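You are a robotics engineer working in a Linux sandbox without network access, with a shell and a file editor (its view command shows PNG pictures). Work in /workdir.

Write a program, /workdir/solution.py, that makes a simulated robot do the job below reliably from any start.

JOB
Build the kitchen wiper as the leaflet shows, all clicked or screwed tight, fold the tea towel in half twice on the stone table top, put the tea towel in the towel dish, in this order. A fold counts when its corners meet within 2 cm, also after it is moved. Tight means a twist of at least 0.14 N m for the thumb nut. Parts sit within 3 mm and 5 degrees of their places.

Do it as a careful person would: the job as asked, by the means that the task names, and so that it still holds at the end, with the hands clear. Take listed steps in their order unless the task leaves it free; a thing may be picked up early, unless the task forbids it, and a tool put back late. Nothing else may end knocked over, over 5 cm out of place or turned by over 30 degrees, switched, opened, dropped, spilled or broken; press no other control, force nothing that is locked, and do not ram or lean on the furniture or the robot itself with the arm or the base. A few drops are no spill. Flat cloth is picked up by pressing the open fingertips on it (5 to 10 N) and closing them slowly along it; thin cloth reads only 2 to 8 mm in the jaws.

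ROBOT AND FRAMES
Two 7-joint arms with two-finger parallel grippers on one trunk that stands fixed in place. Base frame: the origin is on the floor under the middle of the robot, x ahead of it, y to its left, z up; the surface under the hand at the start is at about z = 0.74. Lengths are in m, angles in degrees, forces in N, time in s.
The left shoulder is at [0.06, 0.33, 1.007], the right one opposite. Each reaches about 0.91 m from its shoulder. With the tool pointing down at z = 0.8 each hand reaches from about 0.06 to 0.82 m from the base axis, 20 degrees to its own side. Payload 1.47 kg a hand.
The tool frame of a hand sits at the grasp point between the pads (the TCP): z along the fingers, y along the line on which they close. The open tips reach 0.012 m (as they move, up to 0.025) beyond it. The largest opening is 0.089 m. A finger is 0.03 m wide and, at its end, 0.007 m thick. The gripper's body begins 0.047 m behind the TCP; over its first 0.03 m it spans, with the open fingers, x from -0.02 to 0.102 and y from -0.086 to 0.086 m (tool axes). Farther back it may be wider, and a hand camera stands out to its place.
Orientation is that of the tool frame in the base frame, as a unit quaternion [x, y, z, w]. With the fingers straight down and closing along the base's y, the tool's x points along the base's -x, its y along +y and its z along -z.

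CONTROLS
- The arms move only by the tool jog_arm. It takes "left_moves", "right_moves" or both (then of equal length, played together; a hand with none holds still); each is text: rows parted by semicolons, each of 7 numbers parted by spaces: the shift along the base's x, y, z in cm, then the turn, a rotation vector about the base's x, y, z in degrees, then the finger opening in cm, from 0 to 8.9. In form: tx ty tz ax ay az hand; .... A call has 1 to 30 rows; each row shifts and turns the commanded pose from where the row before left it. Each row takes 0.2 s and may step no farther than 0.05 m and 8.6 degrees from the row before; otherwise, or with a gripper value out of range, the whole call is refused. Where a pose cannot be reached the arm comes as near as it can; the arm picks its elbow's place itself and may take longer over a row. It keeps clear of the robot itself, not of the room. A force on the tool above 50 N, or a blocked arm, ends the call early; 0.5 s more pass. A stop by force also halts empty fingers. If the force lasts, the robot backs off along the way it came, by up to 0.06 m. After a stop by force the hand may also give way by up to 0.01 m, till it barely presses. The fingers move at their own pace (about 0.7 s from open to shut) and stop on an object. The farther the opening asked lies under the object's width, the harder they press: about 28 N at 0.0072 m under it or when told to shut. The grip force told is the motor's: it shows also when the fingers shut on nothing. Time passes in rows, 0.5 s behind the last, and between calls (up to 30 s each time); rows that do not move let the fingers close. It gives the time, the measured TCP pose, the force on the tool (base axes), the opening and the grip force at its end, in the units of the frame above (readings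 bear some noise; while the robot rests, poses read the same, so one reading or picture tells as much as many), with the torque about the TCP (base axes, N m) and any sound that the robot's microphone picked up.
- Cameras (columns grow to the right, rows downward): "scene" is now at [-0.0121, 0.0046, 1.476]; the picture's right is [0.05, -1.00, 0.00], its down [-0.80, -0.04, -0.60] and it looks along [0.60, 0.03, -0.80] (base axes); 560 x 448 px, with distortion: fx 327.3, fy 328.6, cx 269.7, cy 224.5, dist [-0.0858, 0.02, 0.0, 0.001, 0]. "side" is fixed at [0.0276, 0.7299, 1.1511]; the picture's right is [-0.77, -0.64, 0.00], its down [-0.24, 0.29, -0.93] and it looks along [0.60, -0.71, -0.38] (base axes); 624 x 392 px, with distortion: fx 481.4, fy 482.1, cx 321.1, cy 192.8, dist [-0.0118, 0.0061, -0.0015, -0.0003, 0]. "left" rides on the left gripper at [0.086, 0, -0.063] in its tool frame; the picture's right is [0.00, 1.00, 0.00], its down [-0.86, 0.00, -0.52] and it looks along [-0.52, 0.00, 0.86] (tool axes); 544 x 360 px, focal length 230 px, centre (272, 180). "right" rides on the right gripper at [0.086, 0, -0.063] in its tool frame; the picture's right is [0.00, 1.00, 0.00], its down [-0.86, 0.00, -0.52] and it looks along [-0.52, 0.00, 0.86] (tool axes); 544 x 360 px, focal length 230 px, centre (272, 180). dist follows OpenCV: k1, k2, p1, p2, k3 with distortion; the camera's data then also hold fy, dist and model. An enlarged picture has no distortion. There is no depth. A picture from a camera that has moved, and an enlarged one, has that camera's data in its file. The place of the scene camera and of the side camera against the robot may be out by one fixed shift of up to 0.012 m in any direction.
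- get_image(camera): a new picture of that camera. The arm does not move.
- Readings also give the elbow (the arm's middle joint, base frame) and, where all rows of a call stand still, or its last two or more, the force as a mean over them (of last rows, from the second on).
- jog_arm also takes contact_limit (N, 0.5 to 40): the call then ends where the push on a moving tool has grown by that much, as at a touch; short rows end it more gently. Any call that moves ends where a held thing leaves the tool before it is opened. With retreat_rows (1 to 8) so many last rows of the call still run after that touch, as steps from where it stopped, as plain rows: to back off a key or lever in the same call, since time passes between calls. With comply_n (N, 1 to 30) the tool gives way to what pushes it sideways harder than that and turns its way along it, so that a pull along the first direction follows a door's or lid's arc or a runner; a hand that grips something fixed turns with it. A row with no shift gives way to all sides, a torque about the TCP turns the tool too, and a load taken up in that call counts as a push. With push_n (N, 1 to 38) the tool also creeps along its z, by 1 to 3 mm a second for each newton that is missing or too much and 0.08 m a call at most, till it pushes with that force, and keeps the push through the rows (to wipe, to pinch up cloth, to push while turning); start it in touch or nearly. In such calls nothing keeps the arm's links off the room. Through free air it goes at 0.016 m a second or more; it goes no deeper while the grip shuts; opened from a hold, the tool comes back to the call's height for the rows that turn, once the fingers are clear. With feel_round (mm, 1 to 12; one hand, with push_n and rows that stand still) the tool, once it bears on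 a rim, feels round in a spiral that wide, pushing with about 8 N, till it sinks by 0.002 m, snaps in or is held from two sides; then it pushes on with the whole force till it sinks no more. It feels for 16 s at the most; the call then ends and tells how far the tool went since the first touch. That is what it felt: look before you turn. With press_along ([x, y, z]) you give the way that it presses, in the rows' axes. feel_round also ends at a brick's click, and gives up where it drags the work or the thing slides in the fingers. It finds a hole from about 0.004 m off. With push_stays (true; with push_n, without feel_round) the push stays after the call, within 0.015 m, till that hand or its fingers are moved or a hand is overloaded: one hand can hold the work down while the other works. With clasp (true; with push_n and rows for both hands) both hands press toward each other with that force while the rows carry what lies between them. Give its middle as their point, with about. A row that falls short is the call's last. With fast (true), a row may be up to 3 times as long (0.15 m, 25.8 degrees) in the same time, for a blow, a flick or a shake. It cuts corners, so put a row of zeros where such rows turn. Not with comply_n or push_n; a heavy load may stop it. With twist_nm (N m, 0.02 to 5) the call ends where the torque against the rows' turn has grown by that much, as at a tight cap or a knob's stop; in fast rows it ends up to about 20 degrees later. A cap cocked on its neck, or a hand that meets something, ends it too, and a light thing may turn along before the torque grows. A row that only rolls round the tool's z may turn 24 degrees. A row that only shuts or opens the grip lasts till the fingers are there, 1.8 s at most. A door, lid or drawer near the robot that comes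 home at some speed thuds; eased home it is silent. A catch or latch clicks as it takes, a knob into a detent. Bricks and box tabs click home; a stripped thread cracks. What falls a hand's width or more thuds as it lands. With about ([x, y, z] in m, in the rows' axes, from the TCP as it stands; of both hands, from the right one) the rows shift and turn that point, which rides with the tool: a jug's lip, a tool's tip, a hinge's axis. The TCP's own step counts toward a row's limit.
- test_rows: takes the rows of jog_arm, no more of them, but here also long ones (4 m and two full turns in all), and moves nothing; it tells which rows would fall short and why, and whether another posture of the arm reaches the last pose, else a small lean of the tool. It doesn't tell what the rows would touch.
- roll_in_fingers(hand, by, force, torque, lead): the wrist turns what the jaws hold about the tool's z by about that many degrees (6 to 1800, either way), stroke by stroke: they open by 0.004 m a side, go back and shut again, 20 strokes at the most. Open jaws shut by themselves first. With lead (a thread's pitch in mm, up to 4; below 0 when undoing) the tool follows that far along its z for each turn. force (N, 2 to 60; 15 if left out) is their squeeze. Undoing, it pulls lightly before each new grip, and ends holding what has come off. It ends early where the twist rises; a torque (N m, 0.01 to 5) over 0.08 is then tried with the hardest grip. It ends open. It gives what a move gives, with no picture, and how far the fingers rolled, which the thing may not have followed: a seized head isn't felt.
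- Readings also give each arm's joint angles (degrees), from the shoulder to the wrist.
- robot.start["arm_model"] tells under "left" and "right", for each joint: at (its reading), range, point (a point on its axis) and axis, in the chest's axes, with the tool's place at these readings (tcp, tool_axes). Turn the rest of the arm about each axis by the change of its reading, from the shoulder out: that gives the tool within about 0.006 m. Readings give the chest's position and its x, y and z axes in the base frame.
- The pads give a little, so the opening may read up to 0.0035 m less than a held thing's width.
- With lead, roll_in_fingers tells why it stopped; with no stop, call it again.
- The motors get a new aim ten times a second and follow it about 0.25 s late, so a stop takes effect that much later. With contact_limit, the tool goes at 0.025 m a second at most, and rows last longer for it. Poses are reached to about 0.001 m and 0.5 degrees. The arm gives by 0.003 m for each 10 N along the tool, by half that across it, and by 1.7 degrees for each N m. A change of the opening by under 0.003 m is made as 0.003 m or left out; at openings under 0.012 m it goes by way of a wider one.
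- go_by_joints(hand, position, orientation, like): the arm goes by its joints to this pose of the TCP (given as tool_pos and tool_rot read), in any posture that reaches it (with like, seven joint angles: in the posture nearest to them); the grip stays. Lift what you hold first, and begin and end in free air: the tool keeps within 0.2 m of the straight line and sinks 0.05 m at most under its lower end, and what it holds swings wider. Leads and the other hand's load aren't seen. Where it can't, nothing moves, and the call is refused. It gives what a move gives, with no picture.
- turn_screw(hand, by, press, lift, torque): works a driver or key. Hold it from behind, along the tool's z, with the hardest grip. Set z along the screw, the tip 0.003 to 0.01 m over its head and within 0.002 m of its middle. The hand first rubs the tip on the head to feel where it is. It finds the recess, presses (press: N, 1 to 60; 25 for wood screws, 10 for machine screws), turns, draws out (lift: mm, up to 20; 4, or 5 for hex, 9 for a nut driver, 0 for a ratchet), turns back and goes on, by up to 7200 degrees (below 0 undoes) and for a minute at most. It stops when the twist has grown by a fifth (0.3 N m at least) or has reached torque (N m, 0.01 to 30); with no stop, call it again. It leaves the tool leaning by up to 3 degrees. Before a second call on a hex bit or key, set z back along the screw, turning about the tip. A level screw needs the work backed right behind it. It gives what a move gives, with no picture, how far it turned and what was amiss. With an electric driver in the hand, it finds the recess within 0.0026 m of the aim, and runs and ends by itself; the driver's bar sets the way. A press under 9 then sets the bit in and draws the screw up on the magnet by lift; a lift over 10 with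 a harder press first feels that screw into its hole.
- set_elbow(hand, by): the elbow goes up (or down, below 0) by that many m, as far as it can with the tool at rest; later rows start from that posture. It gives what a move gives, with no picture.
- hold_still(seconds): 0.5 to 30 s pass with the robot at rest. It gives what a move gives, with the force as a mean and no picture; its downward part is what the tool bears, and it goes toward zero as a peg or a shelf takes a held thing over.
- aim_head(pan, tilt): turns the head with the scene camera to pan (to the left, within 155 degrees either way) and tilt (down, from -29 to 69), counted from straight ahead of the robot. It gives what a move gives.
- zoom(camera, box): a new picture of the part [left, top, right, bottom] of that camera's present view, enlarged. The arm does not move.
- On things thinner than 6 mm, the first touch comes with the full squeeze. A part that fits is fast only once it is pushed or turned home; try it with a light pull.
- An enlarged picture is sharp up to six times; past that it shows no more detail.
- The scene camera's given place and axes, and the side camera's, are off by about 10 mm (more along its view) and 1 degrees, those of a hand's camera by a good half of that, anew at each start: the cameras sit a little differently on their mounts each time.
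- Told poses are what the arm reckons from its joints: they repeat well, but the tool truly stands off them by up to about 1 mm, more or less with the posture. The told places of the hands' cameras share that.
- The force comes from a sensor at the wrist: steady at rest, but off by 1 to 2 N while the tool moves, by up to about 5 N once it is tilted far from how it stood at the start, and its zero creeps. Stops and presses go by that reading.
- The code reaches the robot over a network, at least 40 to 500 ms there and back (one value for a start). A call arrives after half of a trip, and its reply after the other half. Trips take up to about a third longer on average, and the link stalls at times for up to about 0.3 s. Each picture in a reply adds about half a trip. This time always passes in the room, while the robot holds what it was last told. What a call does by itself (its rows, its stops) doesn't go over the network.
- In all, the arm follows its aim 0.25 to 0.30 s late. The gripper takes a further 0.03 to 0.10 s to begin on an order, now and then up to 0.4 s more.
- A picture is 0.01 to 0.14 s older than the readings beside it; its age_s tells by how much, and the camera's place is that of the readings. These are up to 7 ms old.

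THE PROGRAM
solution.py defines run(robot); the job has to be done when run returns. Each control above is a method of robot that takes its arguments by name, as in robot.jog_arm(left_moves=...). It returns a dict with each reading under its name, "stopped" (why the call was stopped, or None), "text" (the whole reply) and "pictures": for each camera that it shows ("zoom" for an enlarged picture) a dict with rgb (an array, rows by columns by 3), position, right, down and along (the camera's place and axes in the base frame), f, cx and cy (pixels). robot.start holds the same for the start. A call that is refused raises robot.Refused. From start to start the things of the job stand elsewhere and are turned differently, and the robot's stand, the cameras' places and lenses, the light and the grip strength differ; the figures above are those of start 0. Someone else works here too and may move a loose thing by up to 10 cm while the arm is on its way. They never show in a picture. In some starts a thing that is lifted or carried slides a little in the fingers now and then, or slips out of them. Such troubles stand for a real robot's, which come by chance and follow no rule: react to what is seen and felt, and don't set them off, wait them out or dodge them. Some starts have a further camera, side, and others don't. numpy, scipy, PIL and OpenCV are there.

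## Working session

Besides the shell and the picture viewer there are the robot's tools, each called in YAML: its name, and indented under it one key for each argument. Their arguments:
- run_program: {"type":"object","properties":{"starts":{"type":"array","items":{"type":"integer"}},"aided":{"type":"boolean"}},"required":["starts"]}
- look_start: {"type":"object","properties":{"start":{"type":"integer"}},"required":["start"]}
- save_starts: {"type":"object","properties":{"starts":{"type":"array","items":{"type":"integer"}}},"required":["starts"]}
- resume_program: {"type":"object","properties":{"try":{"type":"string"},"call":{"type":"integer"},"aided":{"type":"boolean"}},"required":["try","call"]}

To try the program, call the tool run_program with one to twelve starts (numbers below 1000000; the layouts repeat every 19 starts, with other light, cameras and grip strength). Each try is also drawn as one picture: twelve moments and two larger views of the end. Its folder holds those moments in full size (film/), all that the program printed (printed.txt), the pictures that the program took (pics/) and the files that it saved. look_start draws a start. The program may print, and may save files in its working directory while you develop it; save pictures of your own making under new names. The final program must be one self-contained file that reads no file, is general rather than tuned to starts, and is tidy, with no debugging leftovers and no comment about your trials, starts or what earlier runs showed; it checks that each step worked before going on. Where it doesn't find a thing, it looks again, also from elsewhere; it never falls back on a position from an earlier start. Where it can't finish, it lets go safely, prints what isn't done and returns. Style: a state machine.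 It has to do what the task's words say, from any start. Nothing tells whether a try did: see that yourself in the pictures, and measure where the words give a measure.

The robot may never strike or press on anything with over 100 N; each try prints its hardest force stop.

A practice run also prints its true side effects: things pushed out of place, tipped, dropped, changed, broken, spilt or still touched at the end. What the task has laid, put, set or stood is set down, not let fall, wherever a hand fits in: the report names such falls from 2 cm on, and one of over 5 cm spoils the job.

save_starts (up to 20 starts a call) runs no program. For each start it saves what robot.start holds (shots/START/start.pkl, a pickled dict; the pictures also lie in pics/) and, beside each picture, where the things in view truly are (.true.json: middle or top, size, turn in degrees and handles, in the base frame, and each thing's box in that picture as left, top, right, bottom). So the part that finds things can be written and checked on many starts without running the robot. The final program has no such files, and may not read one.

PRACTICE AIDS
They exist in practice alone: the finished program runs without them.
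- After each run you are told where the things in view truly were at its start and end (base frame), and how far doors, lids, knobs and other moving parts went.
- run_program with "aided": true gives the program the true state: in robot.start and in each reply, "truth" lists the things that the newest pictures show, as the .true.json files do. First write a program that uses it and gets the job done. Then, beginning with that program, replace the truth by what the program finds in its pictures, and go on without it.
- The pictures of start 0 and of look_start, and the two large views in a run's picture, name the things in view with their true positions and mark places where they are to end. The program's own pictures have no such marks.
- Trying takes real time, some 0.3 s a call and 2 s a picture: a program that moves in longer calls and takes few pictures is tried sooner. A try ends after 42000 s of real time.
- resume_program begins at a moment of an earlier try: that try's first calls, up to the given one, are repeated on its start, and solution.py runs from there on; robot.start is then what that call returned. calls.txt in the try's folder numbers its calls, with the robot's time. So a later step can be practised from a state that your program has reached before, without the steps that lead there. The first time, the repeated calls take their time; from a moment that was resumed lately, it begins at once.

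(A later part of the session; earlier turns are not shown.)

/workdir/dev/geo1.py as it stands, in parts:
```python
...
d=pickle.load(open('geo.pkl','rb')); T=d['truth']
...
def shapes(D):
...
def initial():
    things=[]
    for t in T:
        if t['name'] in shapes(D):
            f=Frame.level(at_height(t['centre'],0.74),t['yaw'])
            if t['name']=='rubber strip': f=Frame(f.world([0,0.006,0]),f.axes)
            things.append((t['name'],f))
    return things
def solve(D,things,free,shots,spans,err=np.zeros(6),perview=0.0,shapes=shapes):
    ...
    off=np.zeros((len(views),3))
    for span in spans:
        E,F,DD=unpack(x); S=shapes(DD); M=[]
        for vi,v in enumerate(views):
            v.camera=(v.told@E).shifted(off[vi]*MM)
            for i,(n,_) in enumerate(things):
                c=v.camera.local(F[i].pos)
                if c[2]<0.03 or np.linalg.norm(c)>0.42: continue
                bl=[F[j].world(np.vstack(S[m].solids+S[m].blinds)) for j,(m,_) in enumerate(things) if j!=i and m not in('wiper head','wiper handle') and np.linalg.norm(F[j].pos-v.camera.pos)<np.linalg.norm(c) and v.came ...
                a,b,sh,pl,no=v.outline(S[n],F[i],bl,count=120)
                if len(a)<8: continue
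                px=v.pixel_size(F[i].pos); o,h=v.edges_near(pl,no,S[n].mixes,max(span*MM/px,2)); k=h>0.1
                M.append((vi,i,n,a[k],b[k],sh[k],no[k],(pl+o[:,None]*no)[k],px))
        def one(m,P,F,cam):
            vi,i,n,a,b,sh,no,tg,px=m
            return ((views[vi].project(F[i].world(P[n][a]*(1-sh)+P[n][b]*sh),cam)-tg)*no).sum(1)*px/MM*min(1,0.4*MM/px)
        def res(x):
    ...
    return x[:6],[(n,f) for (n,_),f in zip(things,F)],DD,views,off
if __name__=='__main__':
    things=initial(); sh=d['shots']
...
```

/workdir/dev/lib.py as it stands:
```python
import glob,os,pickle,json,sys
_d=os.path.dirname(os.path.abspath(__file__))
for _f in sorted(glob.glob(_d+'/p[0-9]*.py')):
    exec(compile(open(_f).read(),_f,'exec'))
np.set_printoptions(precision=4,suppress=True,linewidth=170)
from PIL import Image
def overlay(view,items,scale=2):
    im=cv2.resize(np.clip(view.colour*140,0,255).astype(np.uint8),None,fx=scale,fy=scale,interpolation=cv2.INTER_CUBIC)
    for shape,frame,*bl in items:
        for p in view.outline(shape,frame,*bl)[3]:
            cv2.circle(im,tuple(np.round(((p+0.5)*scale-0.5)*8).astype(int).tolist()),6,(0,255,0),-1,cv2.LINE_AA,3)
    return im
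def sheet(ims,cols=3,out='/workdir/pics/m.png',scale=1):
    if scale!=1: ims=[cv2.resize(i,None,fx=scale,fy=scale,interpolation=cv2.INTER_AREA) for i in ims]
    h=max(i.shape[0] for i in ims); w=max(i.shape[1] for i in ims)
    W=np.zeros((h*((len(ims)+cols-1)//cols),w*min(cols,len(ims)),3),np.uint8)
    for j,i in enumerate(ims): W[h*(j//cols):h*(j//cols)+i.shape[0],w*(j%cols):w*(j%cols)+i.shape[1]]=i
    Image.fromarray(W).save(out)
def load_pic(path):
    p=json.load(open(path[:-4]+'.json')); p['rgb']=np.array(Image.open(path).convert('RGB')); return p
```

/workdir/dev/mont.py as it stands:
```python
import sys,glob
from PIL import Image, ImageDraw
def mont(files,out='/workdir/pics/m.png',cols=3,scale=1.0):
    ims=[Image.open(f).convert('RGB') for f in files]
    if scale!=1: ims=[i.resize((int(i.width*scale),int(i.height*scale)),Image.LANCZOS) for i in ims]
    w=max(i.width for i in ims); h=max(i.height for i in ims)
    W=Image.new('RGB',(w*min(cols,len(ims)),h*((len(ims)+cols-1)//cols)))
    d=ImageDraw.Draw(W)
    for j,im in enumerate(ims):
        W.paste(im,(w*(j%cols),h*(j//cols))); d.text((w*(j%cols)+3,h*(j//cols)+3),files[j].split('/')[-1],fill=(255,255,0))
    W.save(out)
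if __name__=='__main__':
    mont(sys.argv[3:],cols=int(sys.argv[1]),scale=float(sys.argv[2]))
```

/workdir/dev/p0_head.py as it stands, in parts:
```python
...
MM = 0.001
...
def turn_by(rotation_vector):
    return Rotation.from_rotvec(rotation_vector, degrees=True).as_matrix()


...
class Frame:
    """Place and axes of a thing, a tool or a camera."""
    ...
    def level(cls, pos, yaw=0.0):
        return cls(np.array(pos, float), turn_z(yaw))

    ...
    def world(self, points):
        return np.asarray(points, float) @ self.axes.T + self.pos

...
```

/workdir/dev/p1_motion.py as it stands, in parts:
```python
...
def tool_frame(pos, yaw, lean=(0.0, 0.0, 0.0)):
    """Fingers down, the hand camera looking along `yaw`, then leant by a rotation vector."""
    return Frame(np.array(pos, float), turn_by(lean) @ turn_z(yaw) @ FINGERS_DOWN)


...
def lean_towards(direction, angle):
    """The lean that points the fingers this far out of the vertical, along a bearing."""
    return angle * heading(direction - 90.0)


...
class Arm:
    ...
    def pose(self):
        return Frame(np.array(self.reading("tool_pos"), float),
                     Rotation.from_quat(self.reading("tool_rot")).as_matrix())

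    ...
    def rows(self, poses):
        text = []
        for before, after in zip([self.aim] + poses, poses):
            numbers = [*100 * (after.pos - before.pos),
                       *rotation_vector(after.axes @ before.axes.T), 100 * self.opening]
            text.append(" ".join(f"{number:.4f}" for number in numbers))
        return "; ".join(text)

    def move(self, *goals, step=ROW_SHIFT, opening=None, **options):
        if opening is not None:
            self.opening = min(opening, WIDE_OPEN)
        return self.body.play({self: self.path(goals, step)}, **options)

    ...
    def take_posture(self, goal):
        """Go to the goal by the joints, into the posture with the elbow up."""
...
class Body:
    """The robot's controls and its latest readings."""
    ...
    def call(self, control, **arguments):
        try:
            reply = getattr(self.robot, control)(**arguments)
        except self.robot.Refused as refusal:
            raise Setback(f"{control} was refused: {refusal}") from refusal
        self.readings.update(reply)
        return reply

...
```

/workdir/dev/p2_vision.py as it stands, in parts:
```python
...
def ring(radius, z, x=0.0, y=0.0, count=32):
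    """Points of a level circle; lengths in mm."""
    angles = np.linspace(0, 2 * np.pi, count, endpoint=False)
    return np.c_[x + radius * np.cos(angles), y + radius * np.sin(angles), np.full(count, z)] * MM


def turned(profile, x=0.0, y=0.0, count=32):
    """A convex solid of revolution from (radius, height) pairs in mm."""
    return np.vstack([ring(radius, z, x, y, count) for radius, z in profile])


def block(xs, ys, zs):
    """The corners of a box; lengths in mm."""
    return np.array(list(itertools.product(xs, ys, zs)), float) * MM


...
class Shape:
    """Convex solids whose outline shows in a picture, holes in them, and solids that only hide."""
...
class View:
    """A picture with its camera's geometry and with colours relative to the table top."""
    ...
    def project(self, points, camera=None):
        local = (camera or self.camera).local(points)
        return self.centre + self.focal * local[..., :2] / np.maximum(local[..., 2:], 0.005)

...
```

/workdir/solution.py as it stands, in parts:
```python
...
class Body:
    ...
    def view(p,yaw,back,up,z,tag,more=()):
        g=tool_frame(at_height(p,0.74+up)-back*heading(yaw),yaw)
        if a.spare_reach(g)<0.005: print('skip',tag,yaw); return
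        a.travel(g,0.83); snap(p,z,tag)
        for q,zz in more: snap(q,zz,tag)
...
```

View /workdir/pics/m.png

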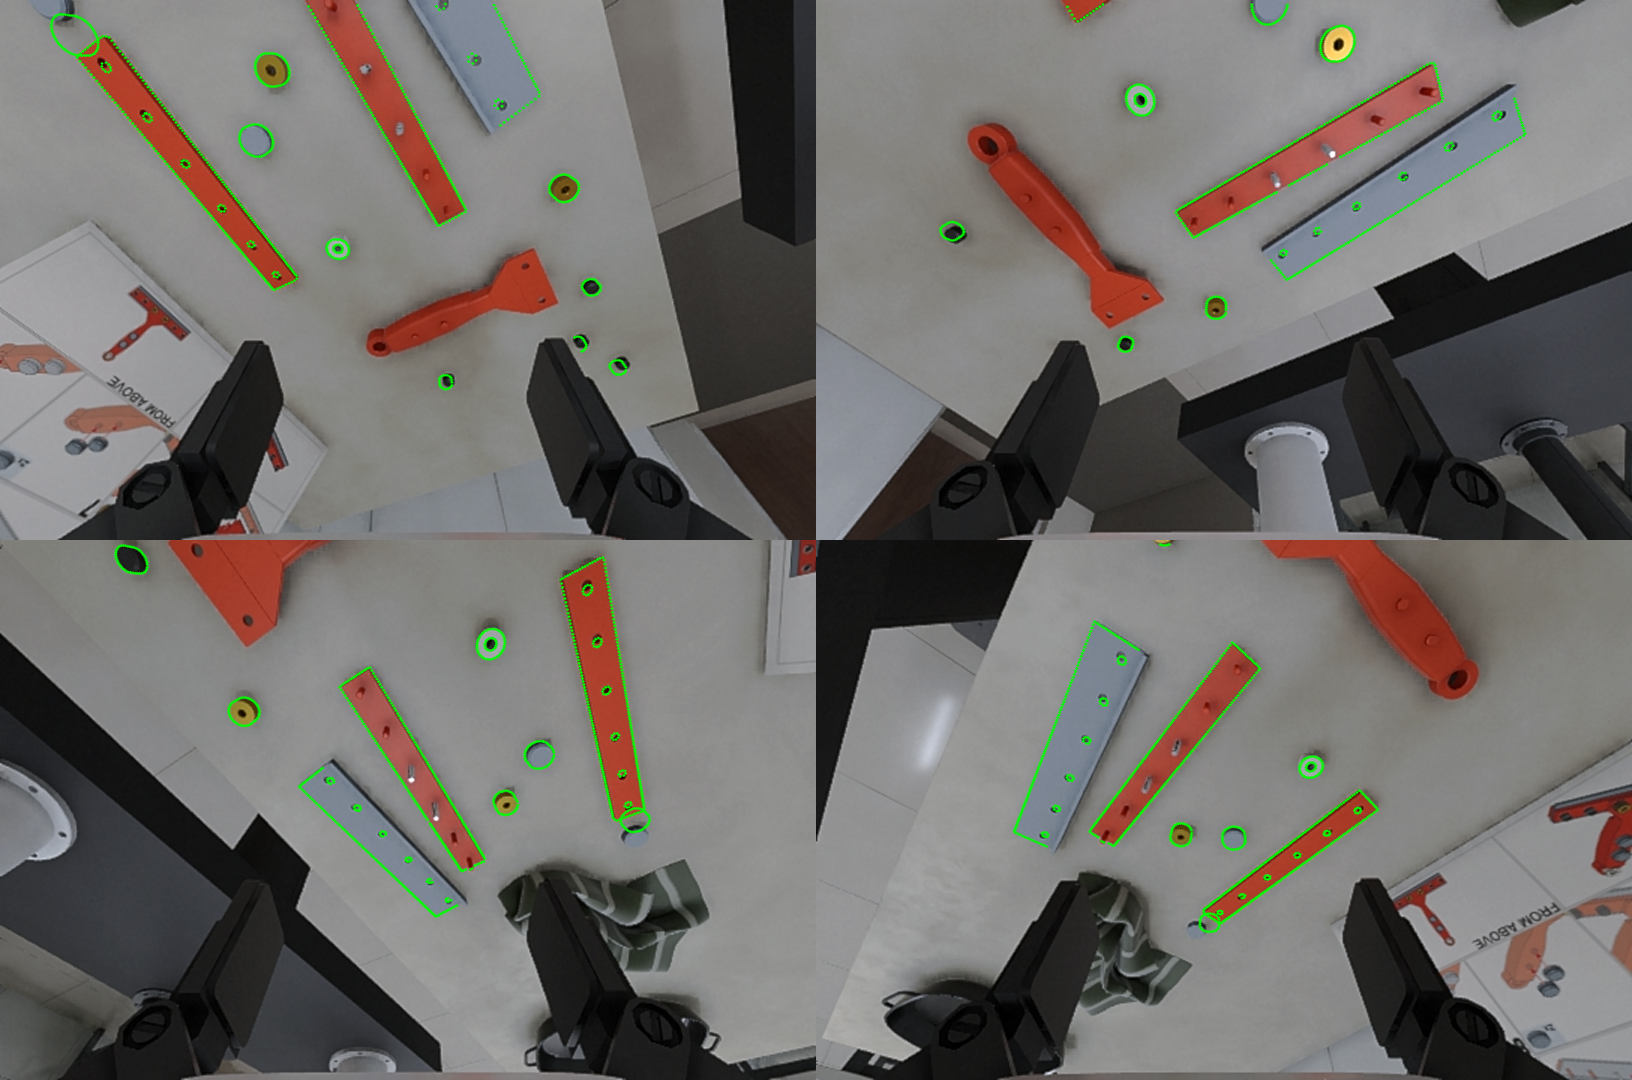

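```bash
cd /workdir/dev; cat > geo2.py <<'E'
from geo1 import *
err=np.array([1.3,-0.2,-12,0.1,0.06,-0.2]); things=initial(); sh=d['shots']
err,things,D,views,off=solve(D,things,[],sh,[4,3,2],err)
err,things,D,views,off=solve(D,things,list(D),sh,[3,2.2,2,1.5,1,0.8,0.7],err,perview=0.3)
print({k:round(float(v),2) for k,v in D.items()})
print('per view offsets rms',off.std(0)); 
S=shapes(D); sheet([overlay(views[i],[(S[n],f) for n,f in things],1) for i in (10,18,19,26,5,13,47,50,53,56,54,57)],3)
pickle.dump((err,[(n,f.pos,f.axes) for n,f in things],D,off),open('g2.pkl','wb'))
for n,f in things: print(n,f.pos,round(f.yaw,1))
E
time python3 geo2.py
```

```text
4 median 0.218 err [  2.8868  -0.8331 -11.9059   0.035   -0.3742   0.5392]
3 median 0.198 err [  2.9471  -0.918  -11.9314   0.0109  -0.3898   0.5444]
2 median 0.185 err [  2.9889  -0.8559 -11.9198   0.0266  -0.397    0.5459]
3 median 0.106 err [  2.9923  -1.088  -11.8682  -0.014   -0.3976   0.5334]
2.2 median 0.1 err [  2.9918  -1.0289 -11.8304   0.0011  -0.3964   0.5349]
2 median 0.1 err [  2.9932  -1.0199 -11.8234   0.004   -0.3959   0.5355]
1.5 median 0.065 err [  3.0123  -1.1237 -11.7704  -0.0178  -0.4016   0.5377]
1 median 0.061 err [  3.0229  -1.1611 -11.7525  -0.028   -0.4055   0.5368]
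0.8 median 0.059 err [  3.0387  -1.1719 -11.7455  -0.032   -0.4105   0.536 ]
0.7 median 0.058 err [  3.0482  -1.1757 -11.7408  -0.0342  -0.4138   0.5348]
{'bl': 119.98, 'bw': 14.47, 'bt': 7.76, 'h1': 24.03, 'h2': 67.97, 'h3': 107.99, 'hr': 3.58, 'hl': 119.69, 'hw': 14.74, 'ht': 6.74, 'pr': 2.89, 'ph': 25.37, 'sl': 120.55, 'sf': 28.04, 'sb': -3.27, 'st': 3.74, 'sr': 3.68, 'nr': 10.6, 'nh': 11.69, 'kr': 7.88, 'kh': 8.55, 'kr2': 6.06, 'kh2': 10.47, 'gr': 12.47, 'gh': 7.76, 'gr2': 10.75, 'gh2': 9.53, 'er': 10.75, 'eh': 17.35, 'e1': 4.36}
per view offsets rms [0.2618 0.4644 0.6712]
wiper head [0.4497 0.1343 0.74  ] -90.0
rubber strip [0.3839 0.0809 0.74  ] -82.7
clamp bar [0.6293 0.1123 0.74  ] -94.1
black button [0.3548 0.5389 0.74  ] -108.6
black button [0.3566 0.4029 0.74  ] 48.9
black button [0.556  0.4551 0.74  ] 48.8
black button [0.3881 0.4756 0.74  ] 115.7
thumb nut [0.3489 0.2799 0.74  ] -169.3
thumb nut [0.5136 0.0744 0.74  ] 74.7
grip pad [ 0.6206 -0.0398  0.74  ] 84.4
grip pad [0.5621 0.106  0.74  ] 101.5
hanging eyelet [0.5583 0.2215 0.74  ] 81.0
real	0m45.913s
user	1m5.188s
sys	0m0.767s
```

View /workdir/pics/m.png

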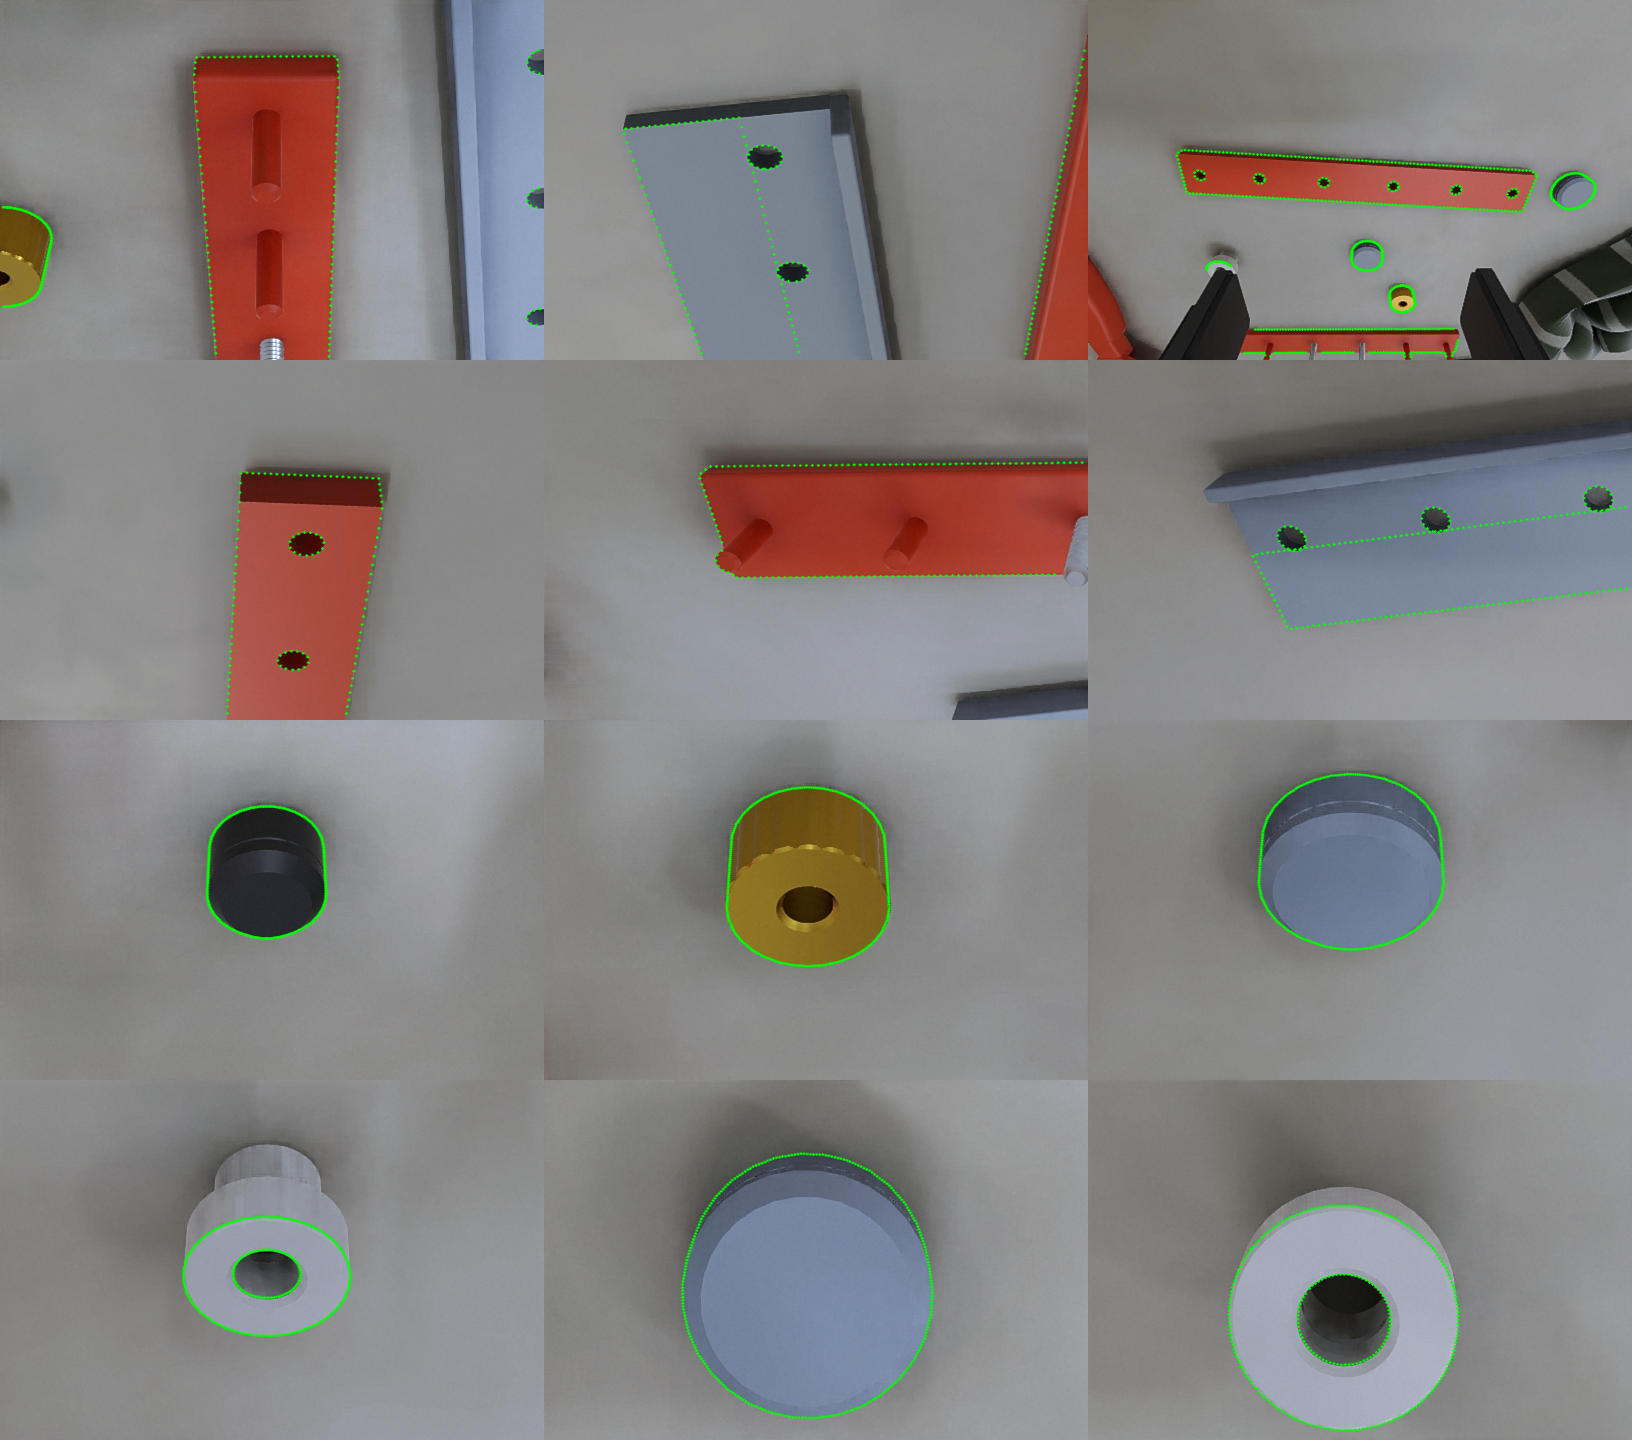

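```bash
cd /workdir/dev; cat > geo3.py <<'E'
from geo1 import *
err,th,D,off=pickle.load(open('g2.pkl','rb')); E=Frame(err[:3]*MM,turn_by(err[3:]))
views=[View(s['pic'],E,s['width']) for s in d['shots']]
H=Frame.level([0.503-0.1085+0.012,0.353,0.74],-90)
def rect(v,plane,z,sc=6):
    ys=np.arange(-20,215,1/sc); 
    if plane=='top': xs=np.arange(-42,42,1/sc); P=np.stack(np.broadcast_arrays(xs[:,None],ys[None,:],z),-1)
    else: xs=np.arange(34,-6,-1/sc); P=np.stack(np.broadcast_arrays(z,ys[None,:],xs[:,None]),-1)
    uv=v.project(H.world(P*MM)).astype(np.float32)
    im=cv2.remap(np.clip(v.rgb*1.5,0,255).astype(np.uint8),uv[...,0],uv[...,1],cv2.INTER_CUBIC)
    for y in range(-20,215,10):
        cv2.line(im,((y+20)*sc,0),((y+20)*sc,12),(0,255,0)); cv2.putText(im,str(y),((y+20)*sc-8,26),0,0.4,(255,255,0))
    for x in range(-40,41,10):
        r=int(np.argmin(abs(xs-x))); 
        if abs(xs[r]-x)<1: cv2.line(im,(0,r),(12,r),(0,255,0)); cv2.putText(im,str(x),(14,r+4),0,0.4,(255,255,0))
    return im
if __name__=='__main__':
    ims=[rect(views[27],'top',24),rect(views[31],'top',24),rect(views[41],'side',12),rect(views[44],'side',-12)]
    Image.fromarray(np.vstack(ims)).save('/workdir/pics/m.png')
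E
python3 geo3.py
```

```text
(no output)
```

View /workdir/pics/m.png

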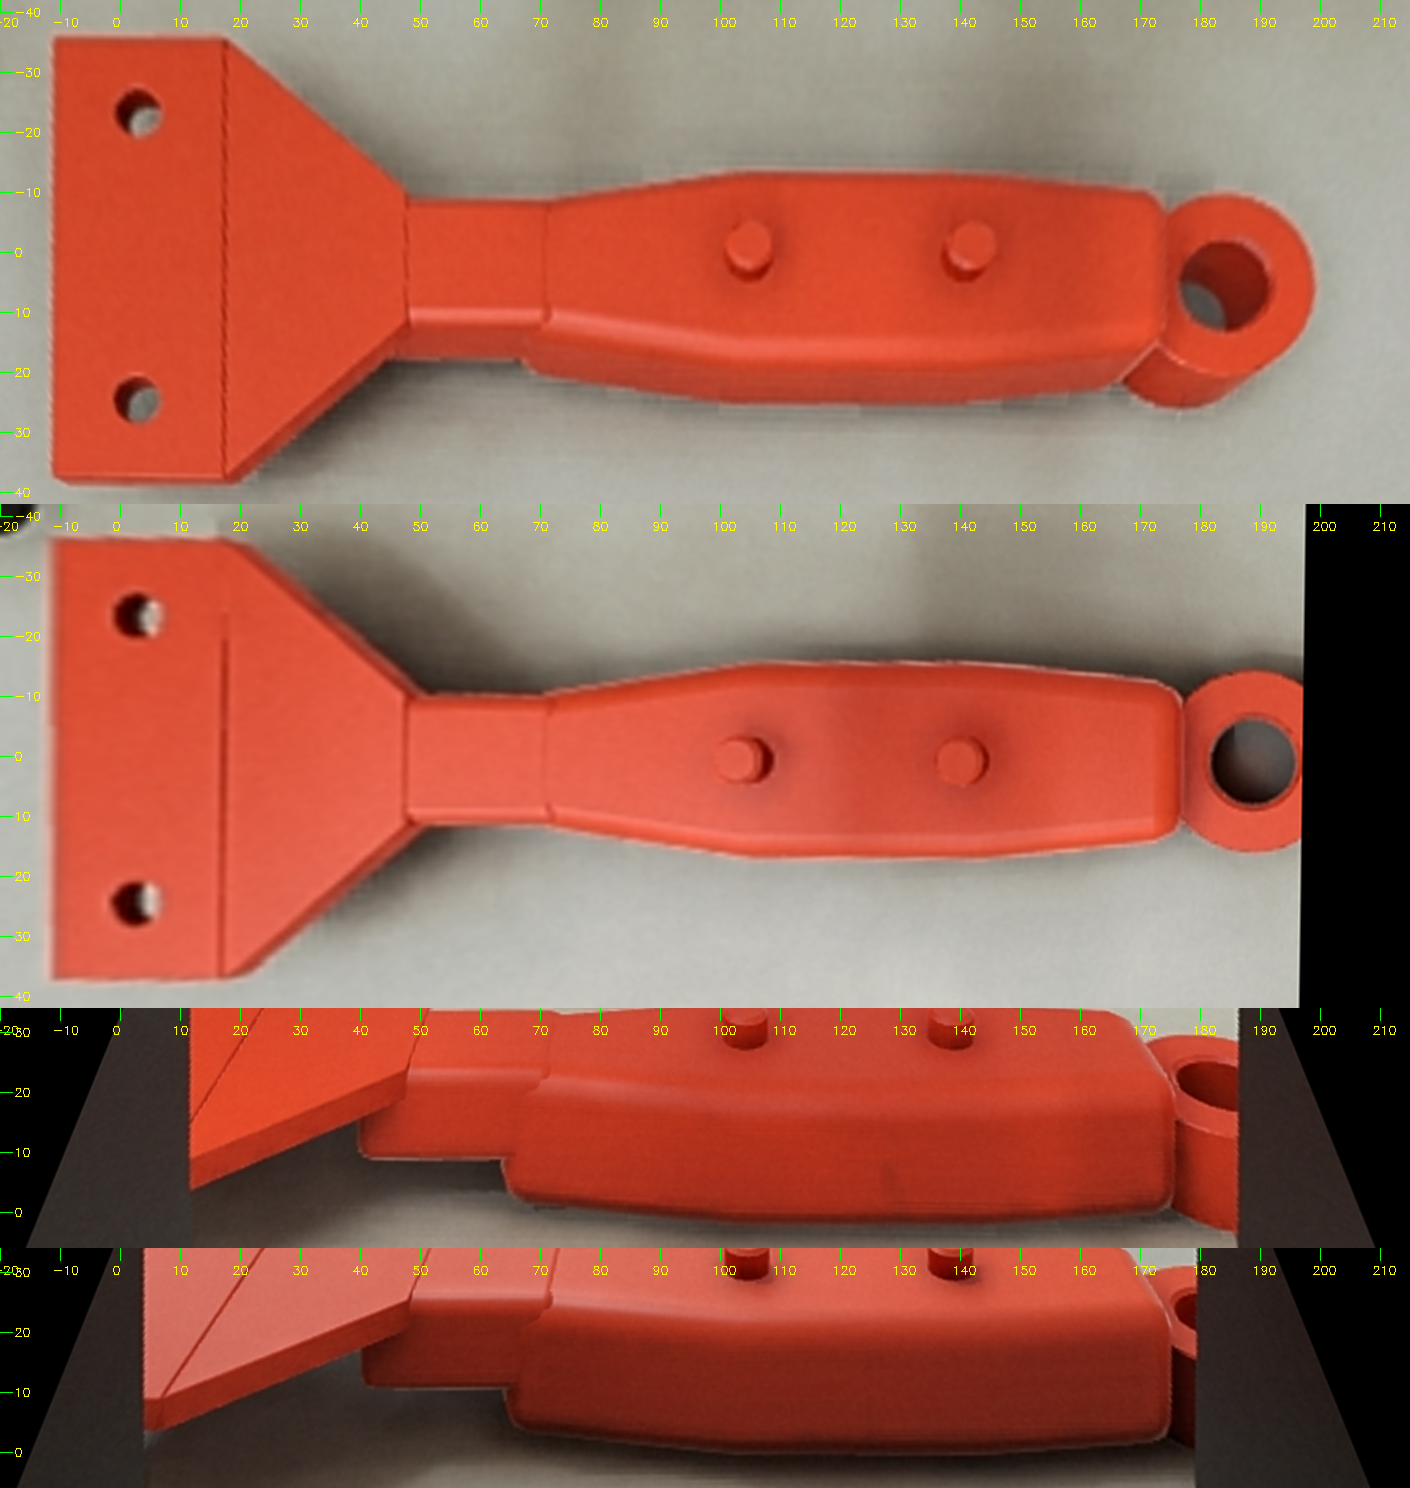

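```bash
cd /workdir/dev; cat > geo4.py <<'E'
from geo1 import *
err,th,D0,off=pickle.load(open('g2.pkl','rb'))
D=dict(pw=37,p0=-14,p1=14.5,pz0=19,pz1=24,hr=3.6,tw=10,ty=45,nw=10.5,ny0=37,nz=9,g0=62,gw0=11,gw1=16,gw2=13,ga=100,gb=138,g1=172,rr=3,ry=187,ro=15,ri=7.2,rz=17,q1=101.5,q2=136,qr=3.4,qz=29)
def sect(y,w,z0,z1,r):
    a=np.radians([0,30,60,90])
    return np.array([[sx*(w-r+r*np.cos(t)),y,zc+sz*r*np.sin(t)] for sx in(-1,1) for sz,zc in((-1,z0+r),(1,z1-r)) for t in a])*MM
def shapes(D):
    g=type('G',(),D)
    plate=np.vstack([block((-g.pw,g.pw),(g.p0,g.p1),(g.pz0,g.pz1)),block((-g.tw,g.tw),(g.ty,),(g.pz0,g.pz1))])
    neck=np.vstack([sect(g.ny0,g.nw,g.nz,24,1.5),sect(68,g.nw,g.nz,24,1.5)])
    grip=np.vstack([sect(y,w,0,24,g.rr) for y,w in((g.g0,g.gw0),(g.ga,g.gw1),(g.gb,g.gw1),(g.g1,g.gw2))])
    eye=turned([(g.ro,0),(g.ro,g.rz)],0,g.ry)
    S={'wiper handle':Shape([plate,neck,grip,eye],(RED,),[ring(g.hr,g.pz1,x) for x in(-24,24)]+[ring(g.ri,g.rz,0,g.ry)]+[ring(g.qr,g.qz,0,y) for y in(g.q1,g.q2)])}
    return S
things=[('wiper handle',Frame.level([0.503-0.1085+0.015,0.353,0.74],-90))]
import geo1
class V2(View):
    def edges_near(self,p,n,mixes,reach): return View.edges_near(self,p,n,mixes,reach)
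sh=d['shots'][27:47]
free=[k for k in D if k[0]!='q']
e,things,D,views,off=solve(D,things,free,sh,[3,2,1.5,1,0.8,0.7],err,perview=0.3,shapes=shapes)
print({k:round(float(v),2) for k,v in D.items()}); print(things[0][1].pos,things[0][1].yaw)
S=shapes(D); sheet([overlay(views[i],[(S[n],f) for n,f in things],1) for i in (0,1,2,3,5,6,7,9,10,11,14,17)],3)
E
time python3 geo4.py
```

```text
3 median 0.135 err [  2.8737  -0.5081 -12.3989   0.0767  -0.3431   0.6074]
2 median 0.114 err [  2.8236  -0.4048 -12.5082   0.1049  -0.3327   0.6115]
1.5 median 0.063 err [  2.8612  -0.4568 -12.4676   0.0844  -0.3404   0.6063]
1 median 0.059 err [  2.891   -0.4937 -12.46     0.0736  -0.3479   0.61  ]
0.8 median 0.056 err [  2.9285  -0.5078 -12.4705   0.0693  -0.3576   0.6137]
0.7 median 0.054 err [  2.9608  -0.5336 -12.4765   0.0624  -0.3649   0.6123]
{'pw': 36.85, 'p0': -14.46, 'p1': 14.31, 'pz0': 19.83, 'pz1': 24.53, 'hr': 3.71, 'tw': 10.99, 'ty': 44.79, 'nw': 10.62, 'ny0': 36.73, 'nz': 8.85, 'g0': 62.02, 'gw0': 11.18, 'gw1': 16.91, 'gw2': 13.6, 'ga': 99.86, 'gb': 140.77, 'g1': 171.57, 'rr': 5.6, 'ry': 186.19, 'ro': 16.04, 'ri': 7.93, 'rz': 15.57, 'q1': 101.5, 'q2': 136.0, 'qr': 3.4, 'qz': 29.0}
[0.4093 0.3524 0.74  ] -90.15820335872722
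real	0m3.922s
user	0m5.916s
sys	0m0.132s
```

View /workdir/pics/m.png

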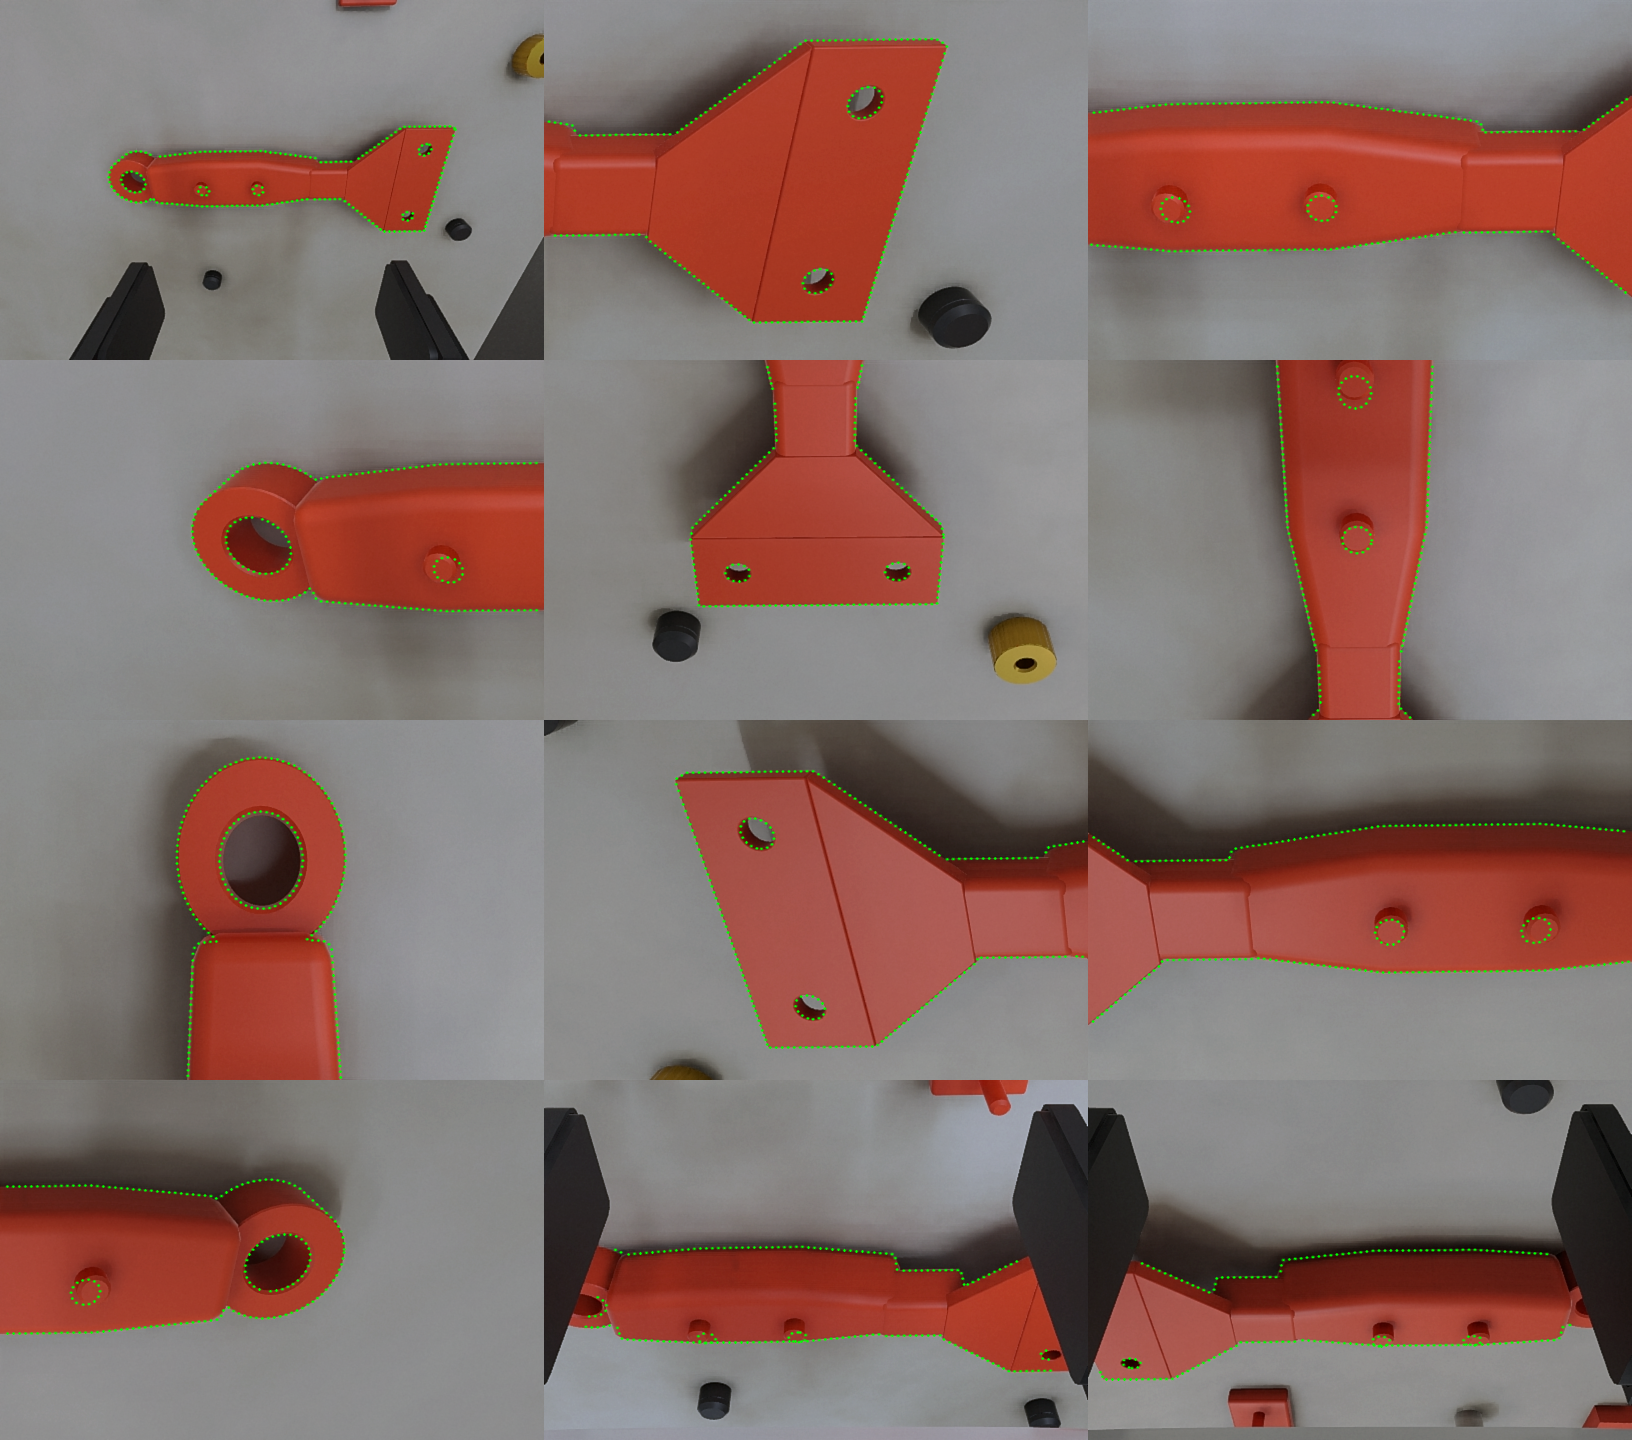

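```bash
cd /workdir/dev; cat >> geo4.py <<'E'
H=things[0][1]; rows=[]
for yc in (101.5,136.5):
  for z in (24,28.5):
    ims=[]
    for i in (2,3,6,10,11,14,17):
        v=views[i]; g=np.arange(-7,7,1/14); P=np.stack(np.broadcast_arrays(g[:,None],yc+g[None,:],z),-1)
        uv=v.project(H.world(P*MM)).astype(np.float32)
        im=cv2.remap(v.rgb,uv[...,0],uv[...,1],cv2.INTER_CUBIC).sum(2)
        im=np.clip((im-np.median(im))*4+128,0,255).astype(np.uint8); im=np.dstack([im]*3).copy()
        cv2.circle(im,(98,98),int(3.5*14),(0,255,0),1); cv2.circle(im,(98,98),2,(0,255,0),1)
        ims.append(im)
    rows.append(np.hstack(ims))
Image.fromarray(np.vstack(rows)).save('/workdir/pics/m.png')
E
python3 geo4.py >/dev/null
```

```text
(no output)
```

View /workdir/pics/m.png

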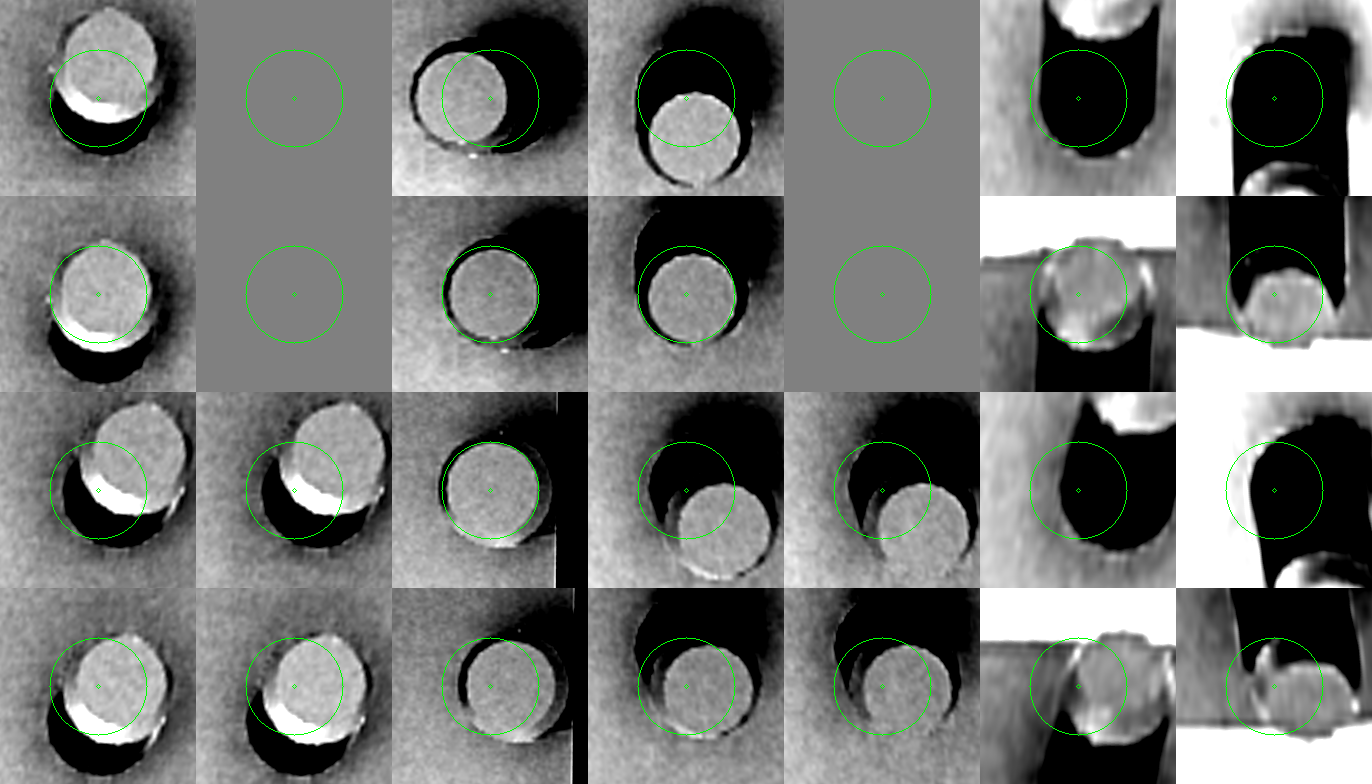

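```bash
cd /workdir
cd dev; cat > x4.py <<'E'
def run(robot):
    b=Body(robot)
    def halves(a):
        for box in ([0,0,300,250],[244,0,544,250],[122,120,422,360]):
            b.call('zoom',camera=a.side,box=box)
    b.right.take_posture(tool_frame([0.38,-0.42,1.08],20))
    halves(b.right)
    a=b.left
    a.take_posture(tool_frame([0.36,0.08,1.08],0)); halves(a)
    a.move(tool_frame([0.60,0.10,1.08],130,lean_towards(0,20))); halves(a)
    a.move(tool_frame([0.64,0.33,1.08],215,lean_towards(0,20))); halves(a)
    a.move(tool_frame([0.36,0.42,1.08],-20)); halves(a)
    b.right.move(tool_frame([0.62,-0.25,1.08],180,lean_towards(0,10))); halves(b.right)
E
cat p0_head.py p1_motion.py x4.py > ../solution.py
```

```text
(no output)
```

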